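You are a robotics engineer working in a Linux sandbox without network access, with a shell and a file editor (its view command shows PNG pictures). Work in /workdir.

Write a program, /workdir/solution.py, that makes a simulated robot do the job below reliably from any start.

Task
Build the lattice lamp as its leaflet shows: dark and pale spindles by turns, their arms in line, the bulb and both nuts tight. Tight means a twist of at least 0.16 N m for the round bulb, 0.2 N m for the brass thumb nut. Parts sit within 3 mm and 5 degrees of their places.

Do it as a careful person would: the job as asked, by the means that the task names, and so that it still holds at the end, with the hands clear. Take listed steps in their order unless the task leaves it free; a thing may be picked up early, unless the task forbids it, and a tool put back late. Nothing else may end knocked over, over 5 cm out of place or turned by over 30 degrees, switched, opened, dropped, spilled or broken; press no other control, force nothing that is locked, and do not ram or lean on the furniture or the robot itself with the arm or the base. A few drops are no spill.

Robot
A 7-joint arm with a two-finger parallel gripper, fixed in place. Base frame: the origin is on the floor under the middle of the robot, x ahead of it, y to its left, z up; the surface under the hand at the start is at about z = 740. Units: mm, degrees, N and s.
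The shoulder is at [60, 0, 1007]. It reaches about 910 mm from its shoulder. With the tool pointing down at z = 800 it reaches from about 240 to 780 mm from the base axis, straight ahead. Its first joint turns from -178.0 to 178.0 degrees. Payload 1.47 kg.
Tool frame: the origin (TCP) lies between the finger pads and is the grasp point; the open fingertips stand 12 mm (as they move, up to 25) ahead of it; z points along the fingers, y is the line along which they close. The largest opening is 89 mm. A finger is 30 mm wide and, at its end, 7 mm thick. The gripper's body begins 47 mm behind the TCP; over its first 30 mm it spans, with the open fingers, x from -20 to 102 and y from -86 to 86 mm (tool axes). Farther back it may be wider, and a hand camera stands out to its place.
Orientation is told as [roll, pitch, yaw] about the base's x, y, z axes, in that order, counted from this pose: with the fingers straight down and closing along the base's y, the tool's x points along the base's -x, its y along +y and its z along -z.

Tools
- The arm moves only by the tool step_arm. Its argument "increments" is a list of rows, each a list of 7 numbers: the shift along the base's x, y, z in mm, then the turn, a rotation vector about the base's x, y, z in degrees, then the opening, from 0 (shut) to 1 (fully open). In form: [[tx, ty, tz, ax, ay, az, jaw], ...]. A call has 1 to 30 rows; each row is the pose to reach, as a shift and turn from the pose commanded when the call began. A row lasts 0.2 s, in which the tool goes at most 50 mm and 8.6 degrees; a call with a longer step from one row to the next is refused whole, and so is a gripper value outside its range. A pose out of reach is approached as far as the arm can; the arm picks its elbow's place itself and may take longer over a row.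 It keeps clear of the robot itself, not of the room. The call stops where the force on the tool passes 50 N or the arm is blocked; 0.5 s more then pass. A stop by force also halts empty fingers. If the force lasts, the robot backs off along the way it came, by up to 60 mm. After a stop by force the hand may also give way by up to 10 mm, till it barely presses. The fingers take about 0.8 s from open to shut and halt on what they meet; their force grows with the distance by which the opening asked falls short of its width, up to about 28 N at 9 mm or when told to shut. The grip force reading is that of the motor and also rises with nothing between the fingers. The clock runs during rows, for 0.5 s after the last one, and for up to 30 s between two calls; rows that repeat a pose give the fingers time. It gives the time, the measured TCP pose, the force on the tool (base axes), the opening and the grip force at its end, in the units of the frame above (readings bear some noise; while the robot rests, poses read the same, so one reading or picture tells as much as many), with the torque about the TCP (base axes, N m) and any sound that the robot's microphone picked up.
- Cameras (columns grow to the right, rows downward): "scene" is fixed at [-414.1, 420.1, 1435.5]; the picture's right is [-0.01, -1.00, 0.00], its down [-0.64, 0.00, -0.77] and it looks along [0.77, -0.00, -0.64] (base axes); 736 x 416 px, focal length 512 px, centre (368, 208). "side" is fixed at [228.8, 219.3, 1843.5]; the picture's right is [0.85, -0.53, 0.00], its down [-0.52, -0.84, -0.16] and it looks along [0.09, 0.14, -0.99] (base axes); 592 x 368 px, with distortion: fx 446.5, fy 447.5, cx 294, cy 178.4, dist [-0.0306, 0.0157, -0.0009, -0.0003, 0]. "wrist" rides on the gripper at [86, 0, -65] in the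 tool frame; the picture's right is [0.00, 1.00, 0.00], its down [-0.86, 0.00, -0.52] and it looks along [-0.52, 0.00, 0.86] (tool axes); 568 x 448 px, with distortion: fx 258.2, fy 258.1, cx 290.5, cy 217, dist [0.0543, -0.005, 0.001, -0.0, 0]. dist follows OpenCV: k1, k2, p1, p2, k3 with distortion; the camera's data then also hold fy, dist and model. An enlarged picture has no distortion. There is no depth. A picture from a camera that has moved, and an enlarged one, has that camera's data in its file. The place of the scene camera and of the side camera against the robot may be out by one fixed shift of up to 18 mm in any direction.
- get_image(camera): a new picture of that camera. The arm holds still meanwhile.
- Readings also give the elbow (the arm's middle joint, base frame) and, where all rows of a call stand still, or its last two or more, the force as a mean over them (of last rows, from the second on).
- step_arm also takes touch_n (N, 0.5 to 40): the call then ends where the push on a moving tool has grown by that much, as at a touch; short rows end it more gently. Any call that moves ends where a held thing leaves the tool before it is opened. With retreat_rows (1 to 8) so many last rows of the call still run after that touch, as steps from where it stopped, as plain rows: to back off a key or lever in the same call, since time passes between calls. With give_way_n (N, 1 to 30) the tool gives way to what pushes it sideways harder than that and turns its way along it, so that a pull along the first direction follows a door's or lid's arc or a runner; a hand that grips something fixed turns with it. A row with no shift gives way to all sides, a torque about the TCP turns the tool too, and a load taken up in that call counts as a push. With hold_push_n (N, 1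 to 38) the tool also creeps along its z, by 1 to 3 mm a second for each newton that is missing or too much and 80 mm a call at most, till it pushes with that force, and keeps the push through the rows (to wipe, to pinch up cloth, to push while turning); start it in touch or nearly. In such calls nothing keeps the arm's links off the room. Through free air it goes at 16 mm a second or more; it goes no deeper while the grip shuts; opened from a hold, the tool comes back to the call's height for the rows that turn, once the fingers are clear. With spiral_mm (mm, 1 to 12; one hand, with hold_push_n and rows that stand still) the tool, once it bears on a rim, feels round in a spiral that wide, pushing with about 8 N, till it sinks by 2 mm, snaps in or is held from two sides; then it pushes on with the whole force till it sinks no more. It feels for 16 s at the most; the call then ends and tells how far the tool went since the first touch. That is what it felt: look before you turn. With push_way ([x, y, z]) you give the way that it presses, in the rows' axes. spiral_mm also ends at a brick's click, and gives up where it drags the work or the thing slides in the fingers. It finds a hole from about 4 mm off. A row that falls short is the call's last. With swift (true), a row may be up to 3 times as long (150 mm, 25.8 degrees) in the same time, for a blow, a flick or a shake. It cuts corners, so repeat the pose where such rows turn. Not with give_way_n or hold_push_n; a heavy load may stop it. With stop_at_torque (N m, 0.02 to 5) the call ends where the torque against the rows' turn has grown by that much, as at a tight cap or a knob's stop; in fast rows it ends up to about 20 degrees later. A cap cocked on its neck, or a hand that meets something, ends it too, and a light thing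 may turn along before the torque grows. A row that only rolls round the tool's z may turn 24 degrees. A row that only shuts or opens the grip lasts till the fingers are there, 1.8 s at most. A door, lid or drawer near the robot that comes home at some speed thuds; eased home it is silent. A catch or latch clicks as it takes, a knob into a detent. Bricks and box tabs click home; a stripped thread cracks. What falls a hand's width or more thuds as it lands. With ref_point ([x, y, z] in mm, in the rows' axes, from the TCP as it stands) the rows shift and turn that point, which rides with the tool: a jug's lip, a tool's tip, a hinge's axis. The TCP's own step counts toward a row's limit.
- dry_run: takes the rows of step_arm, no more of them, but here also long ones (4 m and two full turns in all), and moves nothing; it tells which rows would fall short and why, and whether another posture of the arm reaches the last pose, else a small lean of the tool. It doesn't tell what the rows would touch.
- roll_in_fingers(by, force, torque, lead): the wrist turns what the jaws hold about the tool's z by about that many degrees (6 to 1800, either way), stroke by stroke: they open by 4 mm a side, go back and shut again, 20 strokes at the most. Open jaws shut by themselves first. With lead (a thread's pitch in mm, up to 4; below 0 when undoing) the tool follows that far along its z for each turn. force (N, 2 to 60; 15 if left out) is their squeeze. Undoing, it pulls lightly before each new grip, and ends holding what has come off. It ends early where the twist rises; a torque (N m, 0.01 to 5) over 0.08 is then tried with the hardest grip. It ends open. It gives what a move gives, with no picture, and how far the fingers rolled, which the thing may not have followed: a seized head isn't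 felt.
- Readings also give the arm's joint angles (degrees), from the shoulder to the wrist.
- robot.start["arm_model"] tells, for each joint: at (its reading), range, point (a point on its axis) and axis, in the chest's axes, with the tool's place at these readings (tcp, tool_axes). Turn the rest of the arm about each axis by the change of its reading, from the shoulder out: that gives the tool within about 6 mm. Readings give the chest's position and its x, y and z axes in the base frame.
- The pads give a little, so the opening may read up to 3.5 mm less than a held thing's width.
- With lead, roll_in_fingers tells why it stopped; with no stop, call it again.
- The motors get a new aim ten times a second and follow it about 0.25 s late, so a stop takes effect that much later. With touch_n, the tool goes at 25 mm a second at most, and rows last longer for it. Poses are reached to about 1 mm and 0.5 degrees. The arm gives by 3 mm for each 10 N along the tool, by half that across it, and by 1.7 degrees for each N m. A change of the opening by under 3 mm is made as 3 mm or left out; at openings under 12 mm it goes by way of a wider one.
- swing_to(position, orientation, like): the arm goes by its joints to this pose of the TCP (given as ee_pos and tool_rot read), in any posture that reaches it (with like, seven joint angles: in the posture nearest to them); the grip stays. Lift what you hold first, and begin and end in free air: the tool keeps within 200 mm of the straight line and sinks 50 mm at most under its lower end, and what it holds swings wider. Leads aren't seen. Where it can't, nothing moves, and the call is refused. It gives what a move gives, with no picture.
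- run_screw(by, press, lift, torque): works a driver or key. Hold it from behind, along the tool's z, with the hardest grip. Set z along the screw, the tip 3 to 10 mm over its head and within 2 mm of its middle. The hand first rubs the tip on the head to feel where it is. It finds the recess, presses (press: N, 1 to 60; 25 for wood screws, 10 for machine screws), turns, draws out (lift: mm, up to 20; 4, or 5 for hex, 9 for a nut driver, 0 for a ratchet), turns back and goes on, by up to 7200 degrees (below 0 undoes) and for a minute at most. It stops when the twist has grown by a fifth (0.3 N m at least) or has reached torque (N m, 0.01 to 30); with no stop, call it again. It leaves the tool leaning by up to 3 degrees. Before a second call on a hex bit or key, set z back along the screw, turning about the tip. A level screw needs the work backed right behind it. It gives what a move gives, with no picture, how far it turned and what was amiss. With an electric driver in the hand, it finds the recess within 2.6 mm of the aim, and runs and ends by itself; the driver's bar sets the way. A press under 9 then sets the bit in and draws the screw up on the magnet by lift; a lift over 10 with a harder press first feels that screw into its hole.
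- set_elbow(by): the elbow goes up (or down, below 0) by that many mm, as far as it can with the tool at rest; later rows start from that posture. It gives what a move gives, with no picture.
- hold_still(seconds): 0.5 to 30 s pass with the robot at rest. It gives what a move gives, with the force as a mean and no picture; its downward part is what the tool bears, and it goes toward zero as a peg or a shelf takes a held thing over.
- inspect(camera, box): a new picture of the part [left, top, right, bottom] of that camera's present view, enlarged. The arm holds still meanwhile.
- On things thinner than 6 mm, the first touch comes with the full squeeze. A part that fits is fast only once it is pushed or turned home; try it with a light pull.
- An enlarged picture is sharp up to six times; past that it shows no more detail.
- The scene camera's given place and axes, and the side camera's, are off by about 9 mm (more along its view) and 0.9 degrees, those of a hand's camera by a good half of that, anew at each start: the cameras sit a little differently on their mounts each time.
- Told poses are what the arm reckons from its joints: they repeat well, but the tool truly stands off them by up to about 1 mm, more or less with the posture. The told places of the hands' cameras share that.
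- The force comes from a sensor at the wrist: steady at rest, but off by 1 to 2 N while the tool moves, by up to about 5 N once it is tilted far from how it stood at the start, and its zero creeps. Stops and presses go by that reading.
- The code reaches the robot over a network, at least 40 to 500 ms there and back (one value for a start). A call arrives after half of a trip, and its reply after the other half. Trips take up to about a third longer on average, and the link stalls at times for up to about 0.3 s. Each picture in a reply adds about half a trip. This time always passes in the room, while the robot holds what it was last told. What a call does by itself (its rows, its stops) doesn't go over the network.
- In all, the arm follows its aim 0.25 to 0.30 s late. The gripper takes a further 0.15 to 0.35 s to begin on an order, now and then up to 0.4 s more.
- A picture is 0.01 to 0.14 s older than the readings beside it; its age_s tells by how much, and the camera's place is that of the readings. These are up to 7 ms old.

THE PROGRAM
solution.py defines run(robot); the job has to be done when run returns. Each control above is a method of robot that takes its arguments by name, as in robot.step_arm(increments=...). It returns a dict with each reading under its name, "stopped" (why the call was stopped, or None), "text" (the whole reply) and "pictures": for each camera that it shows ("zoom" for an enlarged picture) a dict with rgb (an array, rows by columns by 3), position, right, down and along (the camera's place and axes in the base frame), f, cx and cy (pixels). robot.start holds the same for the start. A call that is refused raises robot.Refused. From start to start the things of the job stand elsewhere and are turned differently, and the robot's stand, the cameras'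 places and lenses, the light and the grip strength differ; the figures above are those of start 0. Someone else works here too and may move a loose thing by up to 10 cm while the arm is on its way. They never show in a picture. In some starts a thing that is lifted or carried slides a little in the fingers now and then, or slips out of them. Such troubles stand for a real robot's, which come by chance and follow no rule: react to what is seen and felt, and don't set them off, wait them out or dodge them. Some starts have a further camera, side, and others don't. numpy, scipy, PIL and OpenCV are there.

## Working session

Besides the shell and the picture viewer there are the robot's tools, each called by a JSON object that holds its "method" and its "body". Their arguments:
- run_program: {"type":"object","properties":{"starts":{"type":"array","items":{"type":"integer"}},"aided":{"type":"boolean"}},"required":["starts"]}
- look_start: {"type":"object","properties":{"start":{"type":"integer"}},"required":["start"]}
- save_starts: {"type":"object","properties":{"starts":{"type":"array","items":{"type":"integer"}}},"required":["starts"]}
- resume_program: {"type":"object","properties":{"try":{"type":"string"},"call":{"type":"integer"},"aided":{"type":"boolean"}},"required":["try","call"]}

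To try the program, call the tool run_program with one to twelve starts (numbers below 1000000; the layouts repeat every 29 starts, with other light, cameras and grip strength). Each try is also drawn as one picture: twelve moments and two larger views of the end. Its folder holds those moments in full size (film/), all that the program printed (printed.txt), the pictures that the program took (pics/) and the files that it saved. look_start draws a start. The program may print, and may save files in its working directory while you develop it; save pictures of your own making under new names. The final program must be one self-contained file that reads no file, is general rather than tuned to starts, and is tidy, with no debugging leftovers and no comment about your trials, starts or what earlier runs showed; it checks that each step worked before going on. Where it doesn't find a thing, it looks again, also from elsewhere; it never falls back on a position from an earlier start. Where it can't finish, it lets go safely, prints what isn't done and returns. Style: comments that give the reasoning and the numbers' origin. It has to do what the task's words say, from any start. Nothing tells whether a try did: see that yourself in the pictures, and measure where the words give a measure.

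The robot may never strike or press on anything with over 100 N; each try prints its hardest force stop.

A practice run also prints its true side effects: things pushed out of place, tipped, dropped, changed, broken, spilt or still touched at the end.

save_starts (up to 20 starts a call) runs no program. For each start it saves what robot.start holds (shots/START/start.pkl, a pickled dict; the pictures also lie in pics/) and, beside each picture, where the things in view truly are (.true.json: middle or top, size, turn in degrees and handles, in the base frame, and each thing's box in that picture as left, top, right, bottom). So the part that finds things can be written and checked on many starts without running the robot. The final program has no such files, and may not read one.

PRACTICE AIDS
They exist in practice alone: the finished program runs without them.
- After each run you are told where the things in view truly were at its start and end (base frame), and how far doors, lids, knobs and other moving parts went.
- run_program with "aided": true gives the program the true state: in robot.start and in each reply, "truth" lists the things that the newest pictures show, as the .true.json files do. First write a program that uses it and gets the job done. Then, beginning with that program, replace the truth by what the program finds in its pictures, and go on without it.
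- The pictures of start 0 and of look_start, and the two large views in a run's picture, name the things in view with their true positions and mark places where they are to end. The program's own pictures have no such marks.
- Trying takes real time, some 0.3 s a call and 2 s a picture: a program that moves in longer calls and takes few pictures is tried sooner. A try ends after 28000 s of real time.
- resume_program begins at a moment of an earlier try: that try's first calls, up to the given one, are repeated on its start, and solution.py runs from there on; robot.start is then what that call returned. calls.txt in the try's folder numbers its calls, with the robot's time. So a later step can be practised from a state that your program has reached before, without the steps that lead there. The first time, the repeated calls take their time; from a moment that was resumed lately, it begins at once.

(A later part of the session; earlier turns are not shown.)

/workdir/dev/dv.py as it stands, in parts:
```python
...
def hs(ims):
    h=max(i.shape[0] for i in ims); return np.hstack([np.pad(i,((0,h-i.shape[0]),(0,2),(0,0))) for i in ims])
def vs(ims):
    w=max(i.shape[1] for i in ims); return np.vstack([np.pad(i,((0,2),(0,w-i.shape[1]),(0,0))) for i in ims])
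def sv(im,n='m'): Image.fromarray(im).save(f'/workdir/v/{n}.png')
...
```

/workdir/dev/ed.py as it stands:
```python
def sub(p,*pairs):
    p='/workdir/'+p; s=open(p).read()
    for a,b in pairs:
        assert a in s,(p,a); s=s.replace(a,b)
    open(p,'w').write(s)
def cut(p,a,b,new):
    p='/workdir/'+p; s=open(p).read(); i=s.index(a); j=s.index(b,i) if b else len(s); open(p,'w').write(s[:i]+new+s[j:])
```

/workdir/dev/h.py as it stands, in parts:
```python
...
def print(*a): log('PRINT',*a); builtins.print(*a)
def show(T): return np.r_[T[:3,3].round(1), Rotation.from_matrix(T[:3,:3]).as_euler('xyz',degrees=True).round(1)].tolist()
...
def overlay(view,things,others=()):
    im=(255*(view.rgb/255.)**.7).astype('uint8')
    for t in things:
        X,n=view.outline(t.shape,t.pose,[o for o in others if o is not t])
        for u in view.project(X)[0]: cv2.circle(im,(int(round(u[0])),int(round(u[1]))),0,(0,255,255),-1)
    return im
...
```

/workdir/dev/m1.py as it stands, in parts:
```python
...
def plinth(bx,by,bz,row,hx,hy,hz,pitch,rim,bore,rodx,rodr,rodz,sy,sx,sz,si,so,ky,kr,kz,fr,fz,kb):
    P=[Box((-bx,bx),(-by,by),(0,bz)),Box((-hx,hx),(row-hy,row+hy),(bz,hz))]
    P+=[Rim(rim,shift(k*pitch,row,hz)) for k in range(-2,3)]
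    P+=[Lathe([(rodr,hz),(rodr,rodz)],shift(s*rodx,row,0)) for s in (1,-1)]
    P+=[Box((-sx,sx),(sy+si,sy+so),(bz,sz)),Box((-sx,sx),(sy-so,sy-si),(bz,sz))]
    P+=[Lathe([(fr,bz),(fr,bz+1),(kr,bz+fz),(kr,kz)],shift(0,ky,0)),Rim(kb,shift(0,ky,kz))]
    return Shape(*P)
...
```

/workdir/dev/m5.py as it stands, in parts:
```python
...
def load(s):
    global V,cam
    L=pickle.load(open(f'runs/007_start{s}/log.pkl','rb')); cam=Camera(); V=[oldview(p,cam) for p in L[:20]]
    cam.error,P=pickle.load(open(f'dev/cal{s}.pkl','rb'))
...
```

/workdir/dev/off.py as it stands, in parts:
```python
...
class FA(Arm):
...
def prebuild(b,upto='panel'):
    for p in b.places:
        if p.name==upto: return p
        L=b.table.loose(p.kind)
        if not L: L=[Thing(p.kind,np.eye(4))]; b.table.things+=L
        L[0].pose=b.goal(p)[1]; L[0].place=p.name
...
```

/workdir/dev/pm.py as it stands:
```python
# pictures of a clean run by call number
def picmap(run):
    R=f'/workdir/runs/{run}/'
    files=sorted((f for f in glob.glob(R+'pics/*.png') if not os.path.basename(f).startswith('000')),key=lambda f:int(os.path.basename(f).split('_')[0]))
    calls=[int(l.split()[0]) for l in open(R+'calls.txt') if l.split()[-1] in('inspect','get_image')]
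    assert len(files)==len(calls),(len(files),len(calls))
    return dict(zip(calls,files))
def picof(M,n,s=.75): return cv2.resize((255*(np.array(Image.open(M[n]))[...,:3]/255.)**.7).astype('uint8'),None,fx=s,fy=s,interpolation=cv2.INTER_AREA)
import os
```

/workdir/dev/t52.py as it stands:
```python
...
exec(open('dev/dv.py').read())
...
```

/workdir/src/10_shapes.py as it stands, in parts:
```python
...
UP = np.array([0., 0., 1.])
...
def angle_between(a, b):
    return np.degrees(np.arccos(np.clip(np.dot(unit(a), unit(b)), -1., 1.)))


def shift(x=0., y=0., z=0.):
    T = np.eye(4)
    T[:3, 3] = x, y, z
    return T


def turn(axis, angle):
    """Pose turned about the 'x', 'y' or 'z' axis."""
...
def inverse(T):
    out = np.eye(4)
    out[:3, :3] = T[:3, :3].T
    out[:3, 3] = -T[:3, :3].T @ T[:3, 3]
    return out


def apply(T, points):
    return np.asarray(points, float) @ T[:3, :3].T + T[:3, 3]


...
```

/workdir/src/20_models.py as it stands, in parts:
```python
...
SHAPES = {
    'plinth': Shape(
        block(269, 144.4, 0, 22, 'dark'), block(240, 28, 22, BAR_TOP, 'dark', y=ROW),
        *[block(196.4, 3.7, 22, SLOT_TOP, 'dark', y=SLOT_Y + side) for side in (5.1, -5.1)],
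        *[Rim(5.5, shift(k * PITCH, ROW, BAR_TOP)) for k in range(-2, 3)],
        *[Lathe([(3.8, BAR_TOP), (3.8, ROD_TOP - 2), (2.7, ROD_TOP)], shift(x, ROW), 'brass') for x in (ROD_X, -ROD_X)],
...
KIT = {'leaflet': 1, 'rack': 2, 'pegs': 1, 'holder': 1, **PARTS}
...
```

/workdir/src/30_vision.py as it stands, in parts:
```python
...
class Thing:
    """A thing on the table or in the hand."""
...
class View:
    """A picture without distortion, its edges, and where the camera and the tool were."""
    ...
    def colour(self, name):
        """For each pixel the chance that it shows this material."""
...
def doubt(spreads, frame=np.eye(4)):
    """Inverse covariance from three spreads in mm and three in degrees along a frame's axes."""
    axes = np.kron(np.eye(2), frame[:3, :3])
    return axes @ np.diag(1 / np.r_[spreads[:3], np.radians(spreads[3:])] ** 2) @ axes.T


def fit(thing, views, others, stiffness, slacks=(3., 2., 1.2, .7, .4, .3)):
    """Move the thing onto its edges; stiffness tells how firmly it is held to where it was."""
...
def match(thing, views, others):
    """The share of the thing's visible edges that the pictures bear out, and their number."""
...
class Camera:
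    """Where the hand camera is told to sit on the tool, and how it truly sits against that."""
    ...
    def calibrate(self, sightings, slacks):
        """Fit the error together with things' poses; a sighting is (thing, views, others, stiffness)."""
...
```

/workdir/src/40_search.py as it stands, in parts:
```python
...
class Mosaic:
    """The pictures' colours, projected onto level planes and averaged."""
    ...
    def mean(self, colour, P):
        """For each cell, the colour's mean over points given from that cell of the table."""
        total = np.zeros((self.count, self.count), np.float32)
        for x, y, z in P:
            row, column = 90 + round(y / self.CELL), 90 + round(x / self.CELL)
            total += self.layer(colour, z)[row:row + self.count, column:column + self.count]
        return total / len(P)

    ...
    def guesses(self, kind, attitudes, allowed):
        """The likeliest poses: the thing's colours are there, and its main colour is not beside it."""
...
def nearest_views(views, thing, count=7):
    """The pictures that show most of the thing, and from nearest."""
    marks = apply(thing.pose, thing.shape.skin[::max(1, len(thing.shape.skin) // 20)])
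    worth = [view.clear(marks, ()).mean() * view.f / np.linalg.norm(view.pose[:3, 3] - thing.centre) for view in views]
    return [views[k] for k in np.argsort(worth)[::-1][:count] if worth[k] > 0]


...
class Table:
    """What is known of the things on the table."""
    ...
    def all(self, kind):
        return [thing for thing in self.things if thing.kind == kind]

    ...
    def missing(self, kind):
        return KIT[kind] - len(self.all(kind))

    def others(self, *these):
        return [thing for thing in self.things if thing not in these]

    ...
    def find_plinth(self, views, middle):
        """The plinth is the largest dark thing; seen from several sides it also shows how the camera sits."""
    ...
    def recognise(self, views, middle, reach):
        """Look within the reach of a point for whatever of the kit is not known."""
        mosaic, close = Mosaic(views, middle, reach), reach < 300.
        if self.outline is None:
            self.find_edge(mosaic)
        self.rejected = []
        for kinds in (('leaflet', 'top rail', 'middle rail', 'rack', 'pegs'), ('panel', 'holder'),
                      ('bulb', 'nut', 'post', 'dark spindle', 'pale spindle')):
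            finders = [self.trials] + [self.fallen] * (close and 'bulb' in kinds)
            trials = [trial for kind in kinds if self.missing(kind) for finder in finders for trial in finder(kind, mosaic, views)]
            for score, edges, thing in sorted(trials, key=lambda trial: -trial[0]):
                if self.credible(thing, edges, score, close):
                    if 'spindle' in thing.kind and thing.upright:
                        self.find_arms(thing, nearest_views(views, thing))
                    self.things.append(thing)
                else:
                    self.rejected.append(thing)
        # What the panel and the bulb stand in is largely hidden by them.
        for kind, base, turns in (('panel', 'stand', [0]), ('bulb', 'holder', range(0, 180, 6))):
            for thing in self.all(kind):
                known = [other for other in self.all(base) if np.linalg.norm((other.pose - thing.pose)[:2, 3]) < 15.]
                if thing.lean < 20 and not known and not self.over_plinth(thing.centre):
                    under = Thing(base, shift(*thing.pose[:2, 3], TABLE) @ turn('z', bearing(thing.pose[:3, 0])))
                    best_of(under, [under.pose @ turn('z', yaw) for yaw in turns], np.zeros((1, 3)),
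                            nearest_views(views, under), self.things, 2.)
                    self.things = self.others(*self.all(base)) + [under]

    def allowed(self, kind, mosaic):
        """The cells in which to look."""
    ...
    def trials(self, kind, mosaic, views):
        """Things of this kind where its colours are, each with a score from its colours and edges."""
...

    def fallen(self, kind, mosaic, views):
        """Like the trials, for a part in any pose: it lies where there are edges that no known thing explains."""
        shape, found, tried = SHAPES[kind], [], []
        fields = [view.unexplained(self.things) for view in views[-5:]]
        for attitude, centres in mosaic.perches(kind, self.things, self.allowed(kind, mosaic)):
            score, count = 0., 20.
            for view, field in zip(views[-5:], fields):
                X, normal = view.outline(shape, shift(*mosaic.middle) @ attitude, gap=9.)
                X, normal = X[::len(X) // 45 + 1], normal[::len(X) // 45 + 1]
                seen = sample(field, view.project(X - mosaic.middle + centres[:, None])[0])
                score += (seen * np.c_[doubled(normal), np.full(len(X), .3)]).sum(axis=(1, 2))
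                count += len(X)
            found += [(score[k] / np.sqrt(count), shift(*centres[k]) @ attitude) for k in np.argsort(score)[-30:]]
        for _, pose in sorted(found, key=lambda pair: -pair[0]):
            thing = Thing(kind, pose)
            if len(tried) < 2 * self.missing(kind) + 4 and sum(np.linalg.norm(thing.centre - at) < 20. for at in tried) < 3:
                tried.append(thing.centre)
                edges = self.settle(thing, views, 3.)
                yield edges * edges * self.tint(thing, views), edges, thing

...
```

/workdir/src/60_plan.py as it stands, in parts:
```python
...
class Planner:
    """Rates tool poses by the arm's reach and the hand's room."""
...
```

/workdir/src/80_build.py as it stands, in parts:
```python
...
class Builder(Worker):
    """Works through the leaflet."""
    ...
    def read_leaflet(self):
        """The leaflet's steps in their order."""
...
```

```bash
cd /workdir && awk '$2>1800 && $2<2010' runs/046_start113/calls.txt | awk '{printf "%s:%s:%s ", $1,$2,substr($4,1,4)}' | fold -w 200; echo; cat src/30_vision.py
```

```text
814:1807.9:roll 815:1808.7:step 816:1847.6:roll 817:1881.3:roll 818:1882.8:step 819:1884.2:step 820:1885.4:step 821:1886.5:step 822:1887.8:set_ 823:1889.4:step 824:1892.2:step 825:1893.3:hold 826:1893
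.4:insp 827:1897.2:step 828:1898.3:hold 829:1898.4:insp 830:1903.2:step 831:1906.8:step 832:1908.2:set_ 833:1909.3:hold 834:1909.3:insp 835:1912.2:step 836:1913.2:hold 837:1913.3:insp 838:1919.8:step 
839:1920.7:step 840:1923.7:step 841:1924.7:hold 842:1924.8:insp 843:1928.7:step 844:1929.7:set_ 845:1930.8:hold 846:1930.8:insp 847:1935.6:step 848:1939.3:step 849:1940.3:hold 850:1940.4:insp 851:1943
.2:step 852:1944.3:hold 853:1944.4:insp 854:1961.7:step 855:1962.6:step 856:1965.7:step 857:1966.9:set_ 858:1968.0:hold 859:1968.1:insp 860:1972.2:step 861:1973.5:set_ 862:1974.6:hold 863:1974.7:insp 
864:1979.5:step 865:1981.6:step 866:1982.7:hold 867:1982.8:insp 868:1985.9:step 869:1990.7:step 870:1992.9:step 871:1994.0:hold 872:1994.1:insp 873:1995.1:step 874:1997.9:step 875:1999.0:hold 876:1999
.1:insp 877:2000.7:step 878:2001.7:hold 879:2003.4:step 880:2004.4:step 881:2006.7:step 882:2008.0:step 883:2009.0:step 884:2009.9:step 


# ---------------------------------------------------------------------------
# Seeing: shapes are fitted to the edges in the hand camera's pictures.
# ---------------------------------------------------------------------------
# Mean and spread of each material's log brightness, red over green and green over blue,
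# counted from those of the table top.
TONES = {'table': ((-.1, 0, 0), (.35, .022, .028)), 'floor': ((-.3, .08, -.04), (.15, .025, .025)),
         'dark': ((-1., .12, -.05), (.5, .05, .055)), 'beech': ((-.35, .065, .065), (.35, .022, .028)),
         'pale': ((-.3, .145, .18), (.35, .03, .05)), 'amber': ((-.55, .22, .3), (.22, .045, .15)),
         'brass': ((-.7, .25, .82), (.55, .12, .2)), 'white': ((.1, -.045, -.115), (.35, .03, .035))}


class Thing:
    """A thing on the table or in the hand."""

    def __init__(self, kind, pose, shape=None):
        self.kind, self.pose, self.shape = kind, pose, shape or SHAPES[kind]
        self.place = None       # its place on the lamp, once it sits there

    @property
    def centre(self):
        return apply(self.pose, self.shape.centre)

    @property
    def lean(self):
        return angle_between(self.pose[:3, 2], UP)

    @property
    def upright(self):
        return self.lean < 6.


def sample(image, uv):
    """The image's values at pixel places of any array shape."""
    flat = np.clip(uv.reshape(-1, 2), -9, 9999).astype(np.float32)
    count = len(flat)
    flat = np.pad(flat, ((0, 1024 - count % 1024), (0, 0))).reshape(-1, 1024, 2)
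    values = cv2.remap(image, flat, None, cv2.INTER_LINEAR)
    return values.reshape(-1, image.shape[2])[:count].reshape(uv.shape[:-1] + image.shape[2:])


class View:
    """A picture without distortion, its edges, and where the camera and the tool were."""

    def __init__(self, picture, tool, opening, camera):
        self.tool, self.opening, self.camera = tool, opening, camera
        self.f = picture['f']
        self.middle = np.array([picture['cx'], picture['cy']]) - .5     # told from the pixel's corner
        rgb = np.ascontiguousarray(picture['rgb'][..., :3])
        self.size = np.array(rgb.shape[1::-1])
        self.low, self.high = np.zeros(2), self.size - 1.       # corners of the part that holds picture
        if picture.get('dist') is not None:
            lens, ideal = (np.array([[self.f, 0, self.middle[0]], [0, fy, self.middle[1]], [0, 0, 1]])
                           for fy in (picture.get('fy', self.f), self.f))
            maps = cv2.initUndistortRectifyMap(lens, np.array(picture['dist'], float), None, ideal,
                                               rgb.shape[1::-1], cv2.CV_32FC1)
            rgb = cv2.remap(rgb, *maps, cv2.INTER_CUBIC, borderMode=cv2.BORDER_REPLICATE)
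            for k in (0, 1):
                filled = np.flatnonzero(((maps[k] >= 0) & (maps[k] <= self.high[k])).all(axis=k))
                self.low[k], self.high[k] = filled[0], filled[-1]
        self.rgb = rgb
        # Logarithms make steps in brightness and hue independent of the light.
        log = np.log(rgb.astype(np.float32) + 12.)
        r, g, b = log.transpose(2, 0, 1)
        self.tone = cv2.GaussianBlur(np.dstack([(r + g + b) / 3, r - g, g - b]), (0, 0), .8)
        gx, gy = (cv2.Sobel(self.tone, cv2.CV_32F, *d) / 8 for d in ((1, 0), (0, 1)))
        # Squaring the gradient as a complex number keeps its line but not its sign.
        self.field = np.dstack([(gx * gx - gy * gy).sum(axis=2), (2 * gx * gy).sum(axis=2)])
        self.grain = max(.004, 2.2 * np.sqrt(np.median(np.linalg.norm(self.field, axis=2))))
        self._soft, self._colours = {}, None

    @property
    def pose(self):
        return self.tool @ self.camera.mount @ self.camera.error

    def project(self, X):
        """Pixels and depths of points."""
        local = apply(inverse(self.pose), X)
        depth = np.maximum(local[..., 2], 1.)
        return self.middle + self.f * local[..., :2] / depth[..., None], depth

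    def ray(self, uv):
        return np.concatenate([(uv - self.middle) / self.f, np.ones(uv.shape[:-1] + (1,))], -1) @ self.pose[:3, :3].T

    def within(self, uv, margin=2):
        return ((uv >= self.low + margin) & (uv <= self.high - margin)).all(axis=-1)

    def clear(self, X, others):
        """Which points lie in the picture with neither the hand nor another thing before them."""
        eye = self.pose[:3, 3]
        seen = self.within(self.project(X)[0])
        if not seen.any():
            return seen
        middle = X[seen].mean(axis=0)
        spread = np.linalg.norm(X[seen] - middle, axis=1).max()
        for shape, pose in [(finger_screen(round(self.opening)), self.tool)] + [(t.shape, t.pose) for t in others]:
            offset = apply(pose, shape.centre) - eye
            nearest = np.clip(offset @ unit(middle - eye), 0., np.linalg.norm(middle - eye)) * unit(middle - eye)
            if np.linalg.norm(offset - nearest) < shape.radius + spread and seen.any():
                back = inverse(pose)
                seen[seen] = ~shape.hides(apply(back, eye), apply(back, X[seen]))
        return seen

    def outline(self, shape, pose, others=(), gap=4.):
        """The shape's visible edge points, some pixels apart, and the edges' normals in the picture."""
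        uv, depth = self.project(apply(pose, shape.centre))
        if depth < 20 or not self.within(uv, -1.2 * shape.radius * self.f / depth):
            return np.zeros((0, 3)), np.zeros((0, 2))
        P, way = shape.edges(apply(inverse(pose), self.pose[:3, 3]), max(gap * depth / self.f, shape.radius / 45))
        X, way = apply(pose, P), way @ pose[:3, :3].T
        seen = self.within(self.project(X)[0]) if isinstance(shape, Lines) else self.clear(X, others)
        along = unit(self.project(X[seen] + .2 * way[seen])[0] - self.project(X[seen])[0])
        return X[seen], np.c_[-along[:, 1], along[:, 0]]

    def nearest_edges(self, X, normal, slack):
        """For each point: how far along its normal the likeliest edge lies (px), and its strength (0..1)."""
        uv, depth = self.project(X)
        sigma = np.clip(slack * self.f / depth, 1., 14.)
        reach = int(2.5 * sigma.max()) + 1
        steps = np.arange(-reach, reach + 1.)
        field = sample(self.field, uv[:, None] + steps[:, None] * normal[:, None])
        response = np.sqrt(np.maximum((field * doubled(normal)[:, None]).sum(axis=2), 0.))
        left, mid, right = response[:, :-2], response[:, 1:-1], response[:, 2:]
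        offset = steps[1:-1] + .5 * (left - right) / np.minimum(left + right - 2 * mid, -1e-9)
        strength = mid ** 2 / (mid ** 2 + self.grain ** 2) * ((mid >= left) & (mid > right))
        liking = strength * mid ** .5 * np.exp(-.5 * (steps[1:-1] / sigma[:, None]) ** 2)
        best = np.arange(len(X)), liking.argmax(axis=1)
        return np.clip(offset[best], -reach, reach), strength[best], sigma

    def soft(self, blur):
        """The edge field, evened out in strength and spread by so many pixels."""
        blur = max(.5, round(2 * blur) / 2)
        if blur not in self._soft:
            self._soft = dict(list(self._soft.items())[-2:])        # each takes 2 MB
            self._soft[blur] = cv2.GaussianBlur(self.evened(), (0, 0), blur) * float(np.sqrt(1 + blur * blur / 1.5))
        return self._soft[blur]

    def evened(self):
        return self.field / (np.linalg.norm(self.field, axis=2, keepdims=True) + (1.5 * self.grain) ** 2)

    def unexplained(self, things):
        """The soft edge field, and its strength, without the edges of the hand and of these things."""
        mask = self.unhidden()
        for thing in things:
            X = self.outline(thing.shape, thing.pose, [other for other in things if other is not thing], 2.)[0]
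            for uv in self.project(X)[0]:
                cv2.circle(mask, tuple(map(round, uv)), 3, 0, -1)
        field = self.evened() * mask[..., None]
        return cv2.GaussianBlur(np.dstack([field, np.linalg.norm(field, axis=2)]), (0, 0), 2.)

    def colour(self, name):
        """For each pixel the chance that it shows this material."""
        if self._colours is None:
            tone = self.tone - self.camera.table_tone
            odds = {key: np.exp(-.5 * (((tone - np.float32(mean)) / np.float32(spread)) ** 2).sum(axis=2))
                    for key, (mean, spread) in TONES.items()}
            total = sum(odds.values()) + .005
            self._colours = {key: (255 * value / total).astype(np.uint8) for key, value in odds.items()}
        return self._colours[name] / np.float32(255)

    def unhidden(self):
        """1 for the pixels that show the room, 0 for the fingers and the empty border."""
        mask = np.zeros(self.rgb.shape[:2], np.float32)
        mask[int(self.low[1]):int(self.high[1]), int(self.low[0]):int(self.high[0])] = 1
        for box in finger_boxes(self.opening, 3.):
            corners = self.project(apply(self.tool @ box.at, box.skin(999.)))[0]
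            cv2.fillConvexPoly(mask, cv2.convexHull(corners.astype(np.int32)), 0)
        return mask


def doubled(normal):
    return np.c_[normal[:, 0] ** 2 - normal[:, 1] ** 2, 2 * normal[:, 0] * normal[:, 1]]


def equations(view, thing, others, slack):
    """Linear equations that tie the thing's and the camera's small motions to the edges seen."""
    X, normal = view.outline(thing.shape, thing.pose, others)
    if len(X) < 6:
        return None
    offset, strength, sigma = view.nearest_edges(X, normal, slack)
    local = apply(inverse(view.pose), X)
    gain = view.f / local[:, 2:] * np.c_[normal, -(normal * local[:, :2]).sum(axis=1) / local[:, 2]]
    world = gain @ view.pose[:3, :3].T
    of_thing = np.c_[world, np.cross(X - thing.centre, world)]
    of_camera = -np.c_[gain, np.cross(local, gain)]
    # Neighbouring points share their errors, so a point counts as 2 px of noise.
    weight = strength / (1 + (offset / sigma) ** 2) ** 2 / np.maximum(sigma, 2.) ** 2
    return of_thing, of_camera, offset, weight


def moved(thing, step):
    """The thing's pose after a shift and a turn about its centre, in base axes."""
    return shift(*thing.centre) @ twist(step) @ shift(*-thing.centre) @ thing.pose


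def doubt(spreads, frame=np.eye(4)):
    """Inverse covariance from three spreads in mm and three in degrees along a frame's axes."""
    axes = np.kron(np.eye(2), frame[:3, :3])
    return axes @ np.diag(1 / np.r_[spreads[:3], np.radians(spreads[3:])] ** 2) @ axes.T


def fit(thing, views, others, stiffness, slacks=(3., 2., 1.2, .7, .4, .3)):
    """Move the thing onto its edges; stiffness tells how firmly it is held to where it was."""
    total = np.zeros(6)
    for slack in slacks:
        H, g = stiffness.copy(), -stiffness @ total
        for view in views:
            rows = equations(view, thing, others, slack)
            if rows:
                J, _, offset, weight = rows
                H += (J.T * weight) @ J
                g += (J.T * weight) @ offset
        step = np.linalg.solve(H, g)
        thing.pose = moved(thing, step)
        total += step


def align(view, landmarks, things):
    """The tool stands off its told pose by a millimetre or so, differently in each posture.  This
    moves the view onto things that are known, so that pictures from several sides agree."""
    stiffness, total = doubt([1.5, 1.5, 1.5, .2, .2, .2]), np.zeros(6)
    for slack in (3., 2., 1.2, .7, .4, .3):
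        H, g = stiffness.copy(), -stiffness @ total
        for thing in landmarks:
            rows = equations(view, thing, [other for other in things if other is not thing], slack)
            if rows:
                _, J, offset, weight = rows
                H += (J.T * weight) @ J
                g += (J.T * weight) @ offset
        step = np.linalg.solve(H, g)
        view.tool = view.pose @ twist(step) @ inverse(view.pose) @ view.tool
        total += step


def match(thing, views, others):
    """The share of the thing's visible edges that the pictures bear out, and their number."""
    hits = count = 0
    for view in views:
        X, normal = view.outline(thing.shape, thing.pose, others)
        if len(X) >= 6:
            offset, strength, sigma = view.nearest_edges(X, normal, .5)
            hits += (strength * np.exp(-.5 * (offset / sigma) ** 2)).sum()
            count += len(X)
    return hits / max(count, 1), count


def evidence(thing, views, others, most=np.inf):
    """Unlike the share, this gains nothing from a pose that hides edges; chance bears out up to 0.4 of them."""
    share, count = match(thing, views, others)
    return (share - .42) * min(count, most)


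def best_of(thing, poses, shifts, views, others, blur):
    """Give the thing that one of the poses, with one of the shifts, which lies best on the edges."""
    scores = np.zeros((len(poses), len(shifts)))
    for k, pose in enumerate(poses):
        count = 0
        for view in views:
            X, normal = view.outline(thing.shape, pose, others, gap=5.)
            if len(X) >= 6:
                uv, depth = view.project(X + shifts[:, None])
                field = sample(view.soft(min(blur * view.f / depth.mean(), 8.)), uv)
                scores[k] += (field * doubled(normal)).sum(axis=(1, 2))
                count += len(X)
        scores[k] /= np.sqrt(count + 20)        # in units of what chance would give
    k, j = np.unravel_index(scores.argmax(), scores.shape)
    thing.pose = shift(*shifts[j]) @ poses[k]


def grid(reach, step):
    """Level shifts within a square."""
    ticks = np.arange(-round(reach / step), round(reach / step) + 1) * step
    return np.array([[x, y, 0.] for x in ticks for y in ticks])


def finger_sightings(views):
    return [(Thing('fingers', view.tool, finger_outline(view.opening)), [view], (), doubt([.01] * 6)) for view in views]


class Camera:
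    """Where the hand camera is told to sit on the tool, and how it truly sits against that."""

    def __init__(self, picture, tool):
        told = shift(*picture['position'])
        told[:3, :3] = Rotation.from_matrix(np.array([picture['right'], picture['down'], picture['along']]).T).as_matrix()
        self.mount = inverse(tool) @ told
        self.f, self.middle = picture['f'], np.array([picture['cx'], picture['cy']])
        self.size = np.array(picture['rgb'].shape[1::-1])
        self.error = np.eye(4)
        self.table_tone = np.array([5.05, .03, .12], np.float32)    # the beige top in average light

    def balance(self, views):
        """Take the table's tone in this light: the commonest one near the usual."""
        tones = np.vstack([view.tone[::6, ::6].reshape(-1, 3) for view in views])
        for width in (1.6, 1.3, 1., .8, .7, .7):
            near = (np.abs(tones - self.table_tone) < width * np.array([.3, .04, .05])).all(axis=1)
            if near.any():
                self.table_tone = np.median(tones[near], axis=0)

    def calibrate(self, sightings, slacks):
        """Fit the error together with things' poses; a sighting is (thing, views, others, stiffness)."""
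        size = 6 + 6 * len(sightings)
        prior = np.zeros((size, size))
        prior[:6, :6] = doubt([5, 5, 5, .6, .6, .6])      # the mount's stated scatter
        for k, sighting in enumerate(sightings, 1):
            prior[6 * k:6 * k + 6, 6 * k:6 * k + 6] = sighting[3]
        total = np.r_[untwist(self.error), np.zeros(size - 6)]
        for slack in slacks:
            H, g = prior.copy(), -prior @ total
            for k, (thing, views, others, _) in enumerate(sightings, 1):
                index = np.r_[0:6, 6 * k:6 * k + 6]
                for view in views:
                    rows = equations(view, thing, others, slack)
                    if rows:
                        J, weight = np.c_[rows[1], rows[0]], rows[3]
                        H[np.ix_(index, index)] += (J.T * weight) @ J
                        g[index] += (J.T * weight) @ rows[2]
            step = np.linalg.solve(H, g)
            total += step
            self.error = self.error @ twist(step[:6])
            for k, sighting in enumerate(sightings, 1):
                sighting[0].pose = moved(sighting[0], step[6 * k:6 * k + 6])
```

```bash
cd /workdir && sed -n '874,915p' runs/046_start113/calls.txt | awk '{printf "%s:%s:%s ", $1,$2,$4}' | fold -w 200; echo; cat > dev/t60.py <<'E'
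exec(open('/workdir/dev/dv.py').read()); exec(open('/workdir/dev/pm.py').read())
M=picmap('046_start113'); ns=[n for n in M if n>=872][:12]; print(ns)
for n in ns: print(n,np.round(json.load(open(M[n][:-3]+'json'))['position']))
sv(vs([hs([picof(M,n,.6) for n in ns[k:k+4]]) for k in (0,4,8)]))
E
python3 dev/t60.py
```

```text
874:1997.9:step_arm 875:1999.0:hold_still 876:1999.1:inspect 877:2000.7:step_arm 878:2001.7:hold_still 879:2003.4:step_arm 880:2004.4:step_arm 881:2006.7:step_arm 882:2008.0:step_arm 883:2009.0:step_a
rm 884:2009.9:step_arm 885:2011.5:step_arm 886:2015.9:step_arm 887:2017.0:hold_still 888:2017.0:inspect 889:2019.8:step_arm 890:2021.0:hold_still 891:2021.0:inspect 892:2023.7:step_arm 893:2024.7:hold
_still 894:2024.8:inspect 895:2029.6:step_arm 896:2034.2:step_arm 897:2035.1:step_arm 898:2036.2:hold_still 899:2036.2:inspect 900:2038.6:step_arm 901:2039.7:hold_still 902:2039.8:inspect 903:2044.3:s
tep_arm 904:2045.3:step_arm 905:2049.6:step_arm 906:2051.3:step_arm 907:2052.4:hold_still 908:2052.4:inspect 909:2055.3:step_arm 910:2056.4:hold_still 911:2056.5:inspect 912:2061.3:step_arm 913:2064.9
:step_arm 914:2066.0:hold_still 915:2066.1:inspect 
[872, 876, 888, 891, 894, 899, 902, 908, 911, 915, 918, 923]
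872 [ 570. -250. 1039.]
876 [ 570. -250.  980.]
888 [ 784. -283. 1031.]
891 [ 696. -167. 1031.]
894 [ 507. -166. 1030.]
899 [ 411. -331. 1031.]
902 [ 504. -495. 1030.]
908 [ 738. -283. 1099.]
911 [ 623. -193. 1099.]
915 [ 384. -375. 1098.]
918 [ 523. -560. 1098.]
923 [ 791. -172. 1099.]
```

View /workdir/v/m.png

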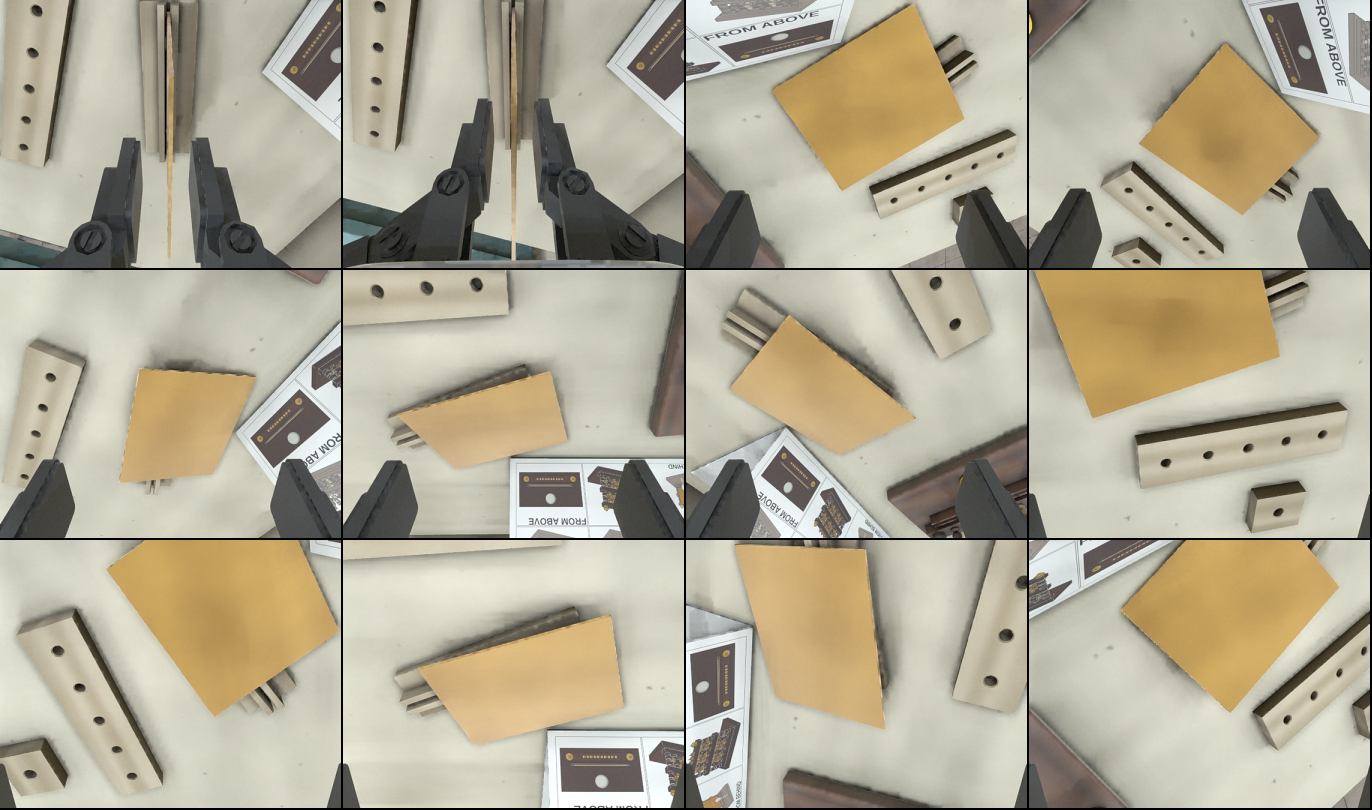

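```bash
cd /workdir && cat dev/t52.py; cat dev/x17.py; sed -n 262,284p src/40_search.py; python3 - <<'E'
exec(open('/workdir/dev/dv.py').read()); exec(open('/workdir/dev/pm.py').read())
M=picmap('045_start110'); ns=list(M); print(ns[-220::8])
print(open(M[ns[-1]][:-3]+'json').read())
E
```

```text
# peak memory of the survey
exec(open('dev/dv.py').read())
import resource
peak=lambda:resource.getrusage(resource.RUSAGE_SELF).ru_maxrss//1024
print('loaded',rss(),peak())
run='044_start3'; ns=sorted(int(os.path.basename(f)[:-4]) for f in glob.glob(f'runs/{run}/v/*.pkl'))[:22] if (os:=__import__('os')) else 0
v0=loadview(run,ns[-1]); cam=v0.camera; cam.error=np.eye(4); cam.table_tone=np.array([5.05,.03,.12],np.float32)
V=[loadview(run,n,cam) for n in ns]
for v in V: v.d=v.things=None
print('views',rss(),peak()); t=time.process_time()
tb=Table(cam); tb.find_plinth(V[:20],np.array([450.,100,740])); print('plinth',rss(),peak(),time.process_time()-t)
tb.things=[tb.plinth]; tb.calibrate(V[:20],V[20:]); print('cal',rss(),peak())
tb.recognise(V[:20],tb.plinth.centre,720.); print('recognise',rss(),peak(),time.process_time()-t,{k:tb.missing(k) for k in KIT if tb.missing(k)})
print([np.round(t.centre,1).tolist() for t in tb.things[:6]])
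# full run with injected drops (the fingers open at a random moment soon after the lift)
CK=None
ONLY=None
class Dropper:
    def __init__(s,robot): s.r=robot; s.start=robot.start; s.Refused=robot.Refused; s.left=None
    def __getattr__(s,name): return getattr(s.r,name)
    def step_arm(s,increments,**k):
        w=_W[0]
        if s.left is not None and w.held:
            if len(increments)>=s.left:
                rows=[list(r) for r in increments[:s.left+3]]
                for r in rows[s.left-1:]: r[6]=min(1.,(w.grip.width+14)/89)
                s.r.step_arm(increments=rows); s.left=None; w.robot.n+=1
                r=dict(s.r.step_arm(increments=[[0,0,0,0,0,0,0.]])); r['stopped']='the held thing left the tool'; log('PRINT DROPPED',w.held.kind,r['ee_pos']); return r
            s.left-=len(increments)
        return s.r.step_arm(increments=increments,**k)
def run(robot):
    d=Dropper(robot); w=begin(d,CK)
    rng=np.random.default_rng(int(abs(w.start0['ee_pos'][0])*10))
    try:
        if not CK: w.survey()
        w.read_leaflet()
        if ONLY: w.places=[p for p in w.places if any(k in p.name for k in ONLY)]
        names=[p.name for p in w.places if p.kind not in('nut','panel','bulb')]
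        todo=[] if CK else list(rng.choice(names,3,replace=False))+['left nut','right nut']+['bulb']*(rng.random()<.5)
        old=w.fetch
        def fetch(place):
            if place.name in todo: todo.remove(place.name); d.left=int(rng.integers(7,26))
            return old(place)
        w.fetch=fetch
        w.build(); checkpoint(w,'end'); w.empty_hand()
    except Exception as e:
        log('FAIL',repr(e),[f'{f.name}:{f.lineno}' for f in traceback.extract_tb(e.__traceback__) if f.name!='new']); checkpoint(w,'fail')
        side(w,w.arm.pose[:3,3],70)
    print('undone',[p.name for p in w.undone()],[t.place for t in w.askew])
    side(w,w.table.plinth.centre,140)
        slacks = (6, 4) * (reach > 10) + (3, 2, 1.5, 1, .7, .5)
        fit(thing, views, others, LEVEL if upright and thing.kind != 'panel' else FREE, slacks)
        if 'spindle' in thing.kind and not upright:
            rolls = [thing.pose @ turn('z', roll) for roll in range(0, 180, 10)]
            best_of(thing, rolls, np.outer(range(-2, 5), UP), views, others, 1.)
            fit(thing, views, others, FREE, (1.5, 1., .7, .5))
        if laid_flat(thing) is not None:
            thing.pose = laid_flat(thing)
            fit(thing, views, others, LEVEL, (1.5, 1., .7, .5))
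        share, count = match(thing, views, others)
        return share * min(count / 90., 1.)     # a few edges may agree by chance

    def find_arms(self, spindle, views, gain=0.):
        """Turn a standing spindle so that most of its edges are borne out, if that gains such a share of them."""
        others = self.others(spindle)
        trials = [Thing(spindle.kind, spindle.pose @ turn('z', yaw)) for yaw in range(0, 180, 10)]
        scores = [evidence(trial, views, others) for trial in trials]
        scores[0] += gain * match(spindle, views, others)[1]
        spindle.pose = trials[np.argmax(scores)].pose
        fit(spindle, views, others, LEVEL, (1., .7, .5, .4, .3))

    def find_lean(self, panel, views, most):
        """A groove lets the panel lean by some degrees either way, and a fit may take one face's edges for the other's."""
[984, 1009, 1040, 1077, 1111, 1143, 1172, 1206, 1236, 1266, 1291, 1315, 1348, 1387, 1421, 1455, 1490, 1523, 1553, 1590, 1616, 1641, 1674, 1708, 1749, 1781, 1811, 1844]
{"position": [641.1, -298.0, 1029.9], "right": [-0.9651, 0.2619, -0.0026], "down": [0.2123, 0.788, 0.578], "along": [0.1534, 0.5572, -0.8161], "f": 445.9, "cx": 277.4, "cy": 220.2, "age_s": 0.027}
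```

```bash
cd /workdir && cat > dev/cw.py <<'E'
# world of a clean run, rebuilt from its survey pictures
exec(open('/workdir/dev/off.py').read()); exec(open('/workdir/dev/pm.py').read())
def cview(M,n,cam,opening=89.):
    p=json.load(open(M[n][:-3]+'json')); p['rgb']=np.array(Image.open(M[n]))
    T=shift(*p['position']); T[:3,:3]=Rotation.from_matrix(np.array([p['right'],p['down'],p['along']]).T).as_matrix()
    v=View(p,T@inverse(cam.mount),opening,cam); v.n=n; return v
def cworld(run):
    M=picmap(run); f=f'/workdir/dev/cw_{run}.pkl'; cam=Camera(); tb=Table(cam); ns=list(M)
    if not os.path.exists(f):
        V=[cview(M,n,cam) for n in ns[:20]]; F=[cview(M,n,cam,o) for n,o in zip(ns[20:22],(50.,20.))]
        tb.find_plinth(V,np.array([500.,0,740])); tb.things=[tb.plinth]; tb.calibrate(V,F); tb.recognise(V,tb.plinth.centre,720.)
        pickle.dump(([(t.kind,t.pose) for t in tb.things],tb.outline,cam.error,cam.table_tone),open(f,'wb'))
    th,tb.outline,cam.error,cam.table_tone=pickle.load(open(f,'rb')); tb.things=[Thing(*x) for x in th]; tb.plinth=tb.things[0]
    b=Builder.__new__(Builder); b.arm=FA(cam); b.table=tb; b.planner=Planner(b.arm,tb); b.held=None; b.read_leaflet(); prebuild(b)
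    return b,M
E
cat > dev/t61.py <<'E'
exec(open('/workdir/dev/cw.py').read())
rows=[]
for run,ns in (('046_start113',[888,891,894,899,902]),('045_start110',None)):
    b,M=cworld(run); print({k:b.table.missing(k) for k in KIT if b.table.missing(k)})
    if ns is None:
        a=[n for n in M if 1040<n<1200]; sv(vs([hs([picof(M,n,.3) for n in a[k:k+8]]) for k in range(0,len(a),8)]),'n'); print(a); continue
    V=[cview(M,n,b.table.camera) for n in ns]
    for v in V:
        t=v.tone-v.camera.table_tone; m=ndimage.binary_erosion(t[...,1]>.12,iterations=8)&(t[...,0]>-.9); print(v.n,np.percentile(t[m],[5,50,95],axis=0).T.round(2).tolist(),{k:round(float(v.colour(k)[m].mean()),2) for k in('amber','pale','brass')})
E
time python3 dev/t61.py
```

```text
{}
888 [[-0.51, -0.41, -0.34], [0.26, 0.27, 0.28], [0.55, 0.58, 0.6]] {'amber': 0.16, 'pale': 0.0, 'brass': 0.8}
891 [[-0.6, -0.46, -0.39], [0.25, 0.26, 0.28], [0.47, 0.55, 0.59]] {'amber': 0.31, 'pale': 0.0, 'brass': 0.67}
894 [[-0.36, -0.3, -0.19], [0.21, 0.24, 0.25], [0.31, 0.4, 0.51]] {'amber': 0.75, 'pale': 0.0, 'brass': 0.23}
899 [[-0.73, -0.22, -0.1], [0.18, 0.21, 0.22], [0.01, 0.29, 0.38]] {'amber': 0.7, 'pale': 0.17, 'brass': 0.06}
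902 [[-0.8, -0.24, -0.15], [0.18, 0.22, 0.26], [-0.0, 0.34, 0.45]] {'amber': 0.74, 'pale': 0.04, 'brass': 0.13}
{}
[1045, 1049, 1053, 1056, 1061, 1066, 1072, 1077, 1082, 1089, 1093, 1097, 1100, 1103, 1108, 1111, 1116, 1119, 1122, 1127, 1131, 1137, 1140, 1143, 1148, 1151, 1155, 1158, 1161, 1166, 1169, 1172, 1176, 1179, 1185, 1188, 1191, 1196, 1199]
real	2m17.646s
user	2m21.254s
sys	0m1.048s
```

View /workdir/v/n.png

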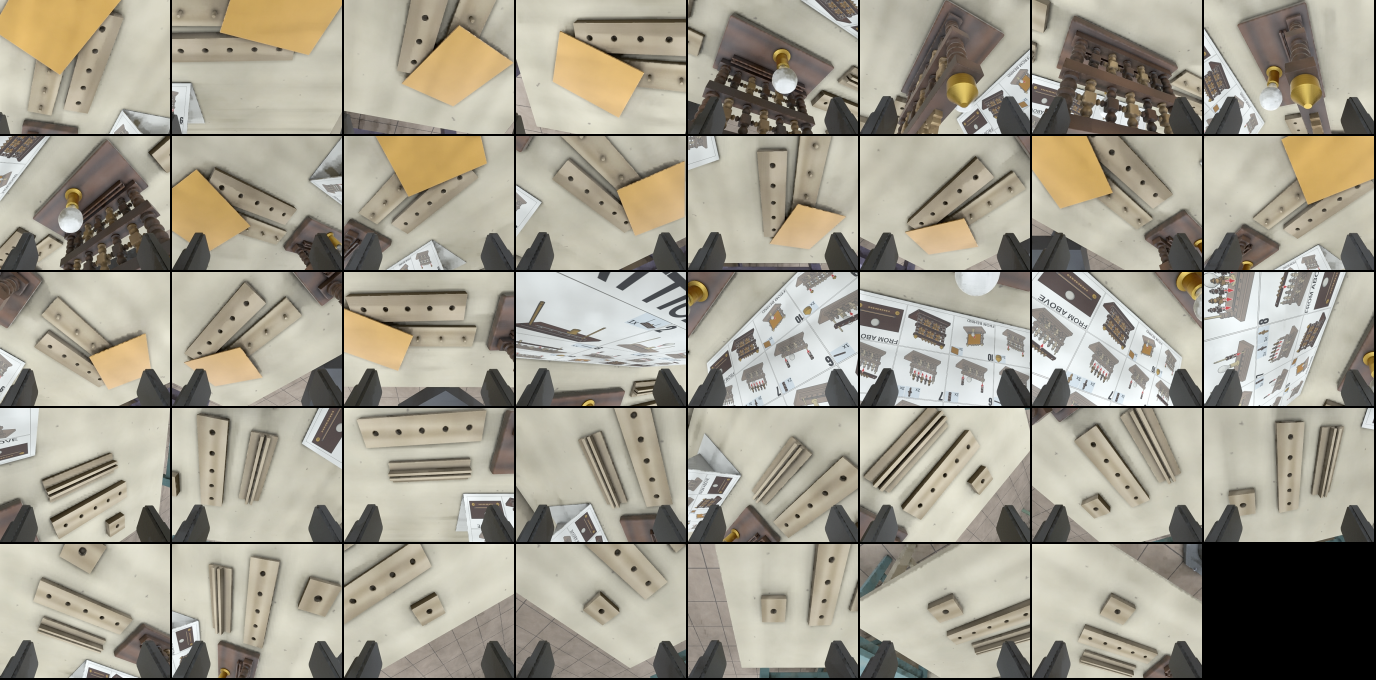

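```bash
cd /workdir && python3 - <<'E'
exec(open('dev/ed.py').read())
sub('src/30_vision.py',("""            total = sum(odds.values()) + .005
""","""            total = sum(odds.values()) + .005
            odds['amber'] = odds['amber'] + odds['brass']       # lying in full light, the panel is as yellow as that
"""))
sub('src/40_search.py',("""        for kinds in (('leaflet', 'top rail', 'middle rail', 'rack', 'pegs'), ('panel', 'holder'),
                      ('bulb', 'nut', 'post', 'dark spindle', 'pale spindle')):
            finders = [self.trials] + [self.fallen] * (close and 'bulb' in kinds)
""","""        for kinds, finders in ((('leaflet', 'top rail', 'middle rail', 'rack', 'pegs'), [self.trials]),
                               (('panel', 'holder'), [self.trials]), (('panel',), [self.toppled]),
                               (('bulb', 'nut', 'post', 'dark spindle', 'pale spindle'), [self.trials] + [self.fallen] * close)):
"""),("""    def fallen(self, kind, mosaic, views):
""","""    def toppled(self, kind, mosaic, views):
        \"\"\"Like the trials, for the panel as it lies flat or propped up on one of its edges.\"\"\"
        attitudes = [turn('z', yaw) @ turn('x', 90. - slope) @ turn('y', upended) @ shift(*-SHAPES[kind].centre)
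                     for yaw in range(0, 360, 10) for slope in (0, 12, 25, 40, 60) for upended in (0, 90)]
        attitudes = [shift(z=-apply(T, SHAPES[kind].skin)[:, 2].min()) @ T for T in attitudes]
        for pose, colour in mosaic.guesses(kind, attitudes, self.allowed(kind, mosaic))[:2]:
            thing = Thing(kind, pose)
            near = nearest_views(views, thing)
            fit(thing, near, self.things, doubt([20.] * 6), np.repeat([14, 10, 7, 5, 3, 2, 1, .5], 2))
            edges = match(thing, near, self.things)[0]
            yield edges * edges * colour, edges, thing

    def fallen(self, kind, mosaic, views):
"""))
E
cat > dev/t61.py <<'E'
exec(open('/workdir/dev/cw.py').read())
rows=[]
for run,ns,reach in (('046_start113',[888,891,894,899,902],310.),('046_start113','wide',720.),('045_start110',[1077,1082,1089,1093,1097],270.),('045_start110','wide',720.)):
    b,M=cworld(run); tb=b.table; tb.things=tb.others(*tb.all('panel'))
    if ns=='wide': ns=[n for n in M if 'wrist' in M[n]][-20:]
    V=[cview(M,n,tb.camera) for n in ns]
    c=tb.plinth.centre if len(V)>9 else onz(V[0],V[0].middle,760)
    t0=time.time(); mo=Mosaic(V,c,reach); R=list(tb.toppled('panel',mo,V)); print(run,len(V),time.time()-t0)
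    for s,e,t in R: print(round(s,2),round(e,2),show(t.pose),'slope',round(angle_between(t.pose[:3,1],UP),1),'corners z',(apply(t.pose,[[x,0,z] for x in(-90,90) for z in(0,149.5)])[:,2]-740).round(1))
    t=max(R,key=lambda r:r[0])[2]; pickle.dump(t.pose,open(f'dev/fp_{run}.pkl','wb')); rows.append(hs([overlay(v,[t],tb.things,s=.55,crop=False) for v in nearest_views(V,t,4)]))
    print('upright',[(round(s,2),round(e,2)) for s,e,t in tb.trials('panel',mo,V)])
sv(vs(rows))
E
time python3 dev/t61.py
```

```text
046_start113 5 1.727745532989502
0.5 0.83 [705.3, -338.5, 744.0, 73.64, -1.79, -73.02] slope 16.5 corners z [ 1.1 43.2  6.8 48.9]
upright [(np.float64(0.0), np.float64(0.14)), (np.float64(0.01), np.float64(0.21))]
046_start113 20 5.304438829421997
0.69 0.89 [705.3, -338.7, 743.7, 73.78, -1.78, -72.97] slope 16.3 corners z [ 0.9 42.6  6.5 48.2]
upright [(np.float64(0.0), np.float64(0.11))]
045_start110 5 1.5836639404296875
0.02 0.23 [426.2, 244.7, 802.8, 96.33, 50.15, 102.12] slope 50.4 corners z [131.9 121.3  -6.3 -16.8]
upright [(np.float64(0.0), np.float64(0.14)), (np.float64(0.01), np.float64(0.2)), (np.float64(0.01), np.float64(0.23))]
045_start110 20 5.023322343826294
0.75 0.94 [107.7, 498.6, 750.9, 82.66, 5.6, 112.97] slope 9.2 corners z [19.7 38.7  2.1 21.2]
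upright [(np.float64(0.01), np.float64(0.14))]
real	0m20.725s
user	0m22.348s
sys	0m0.340s
```

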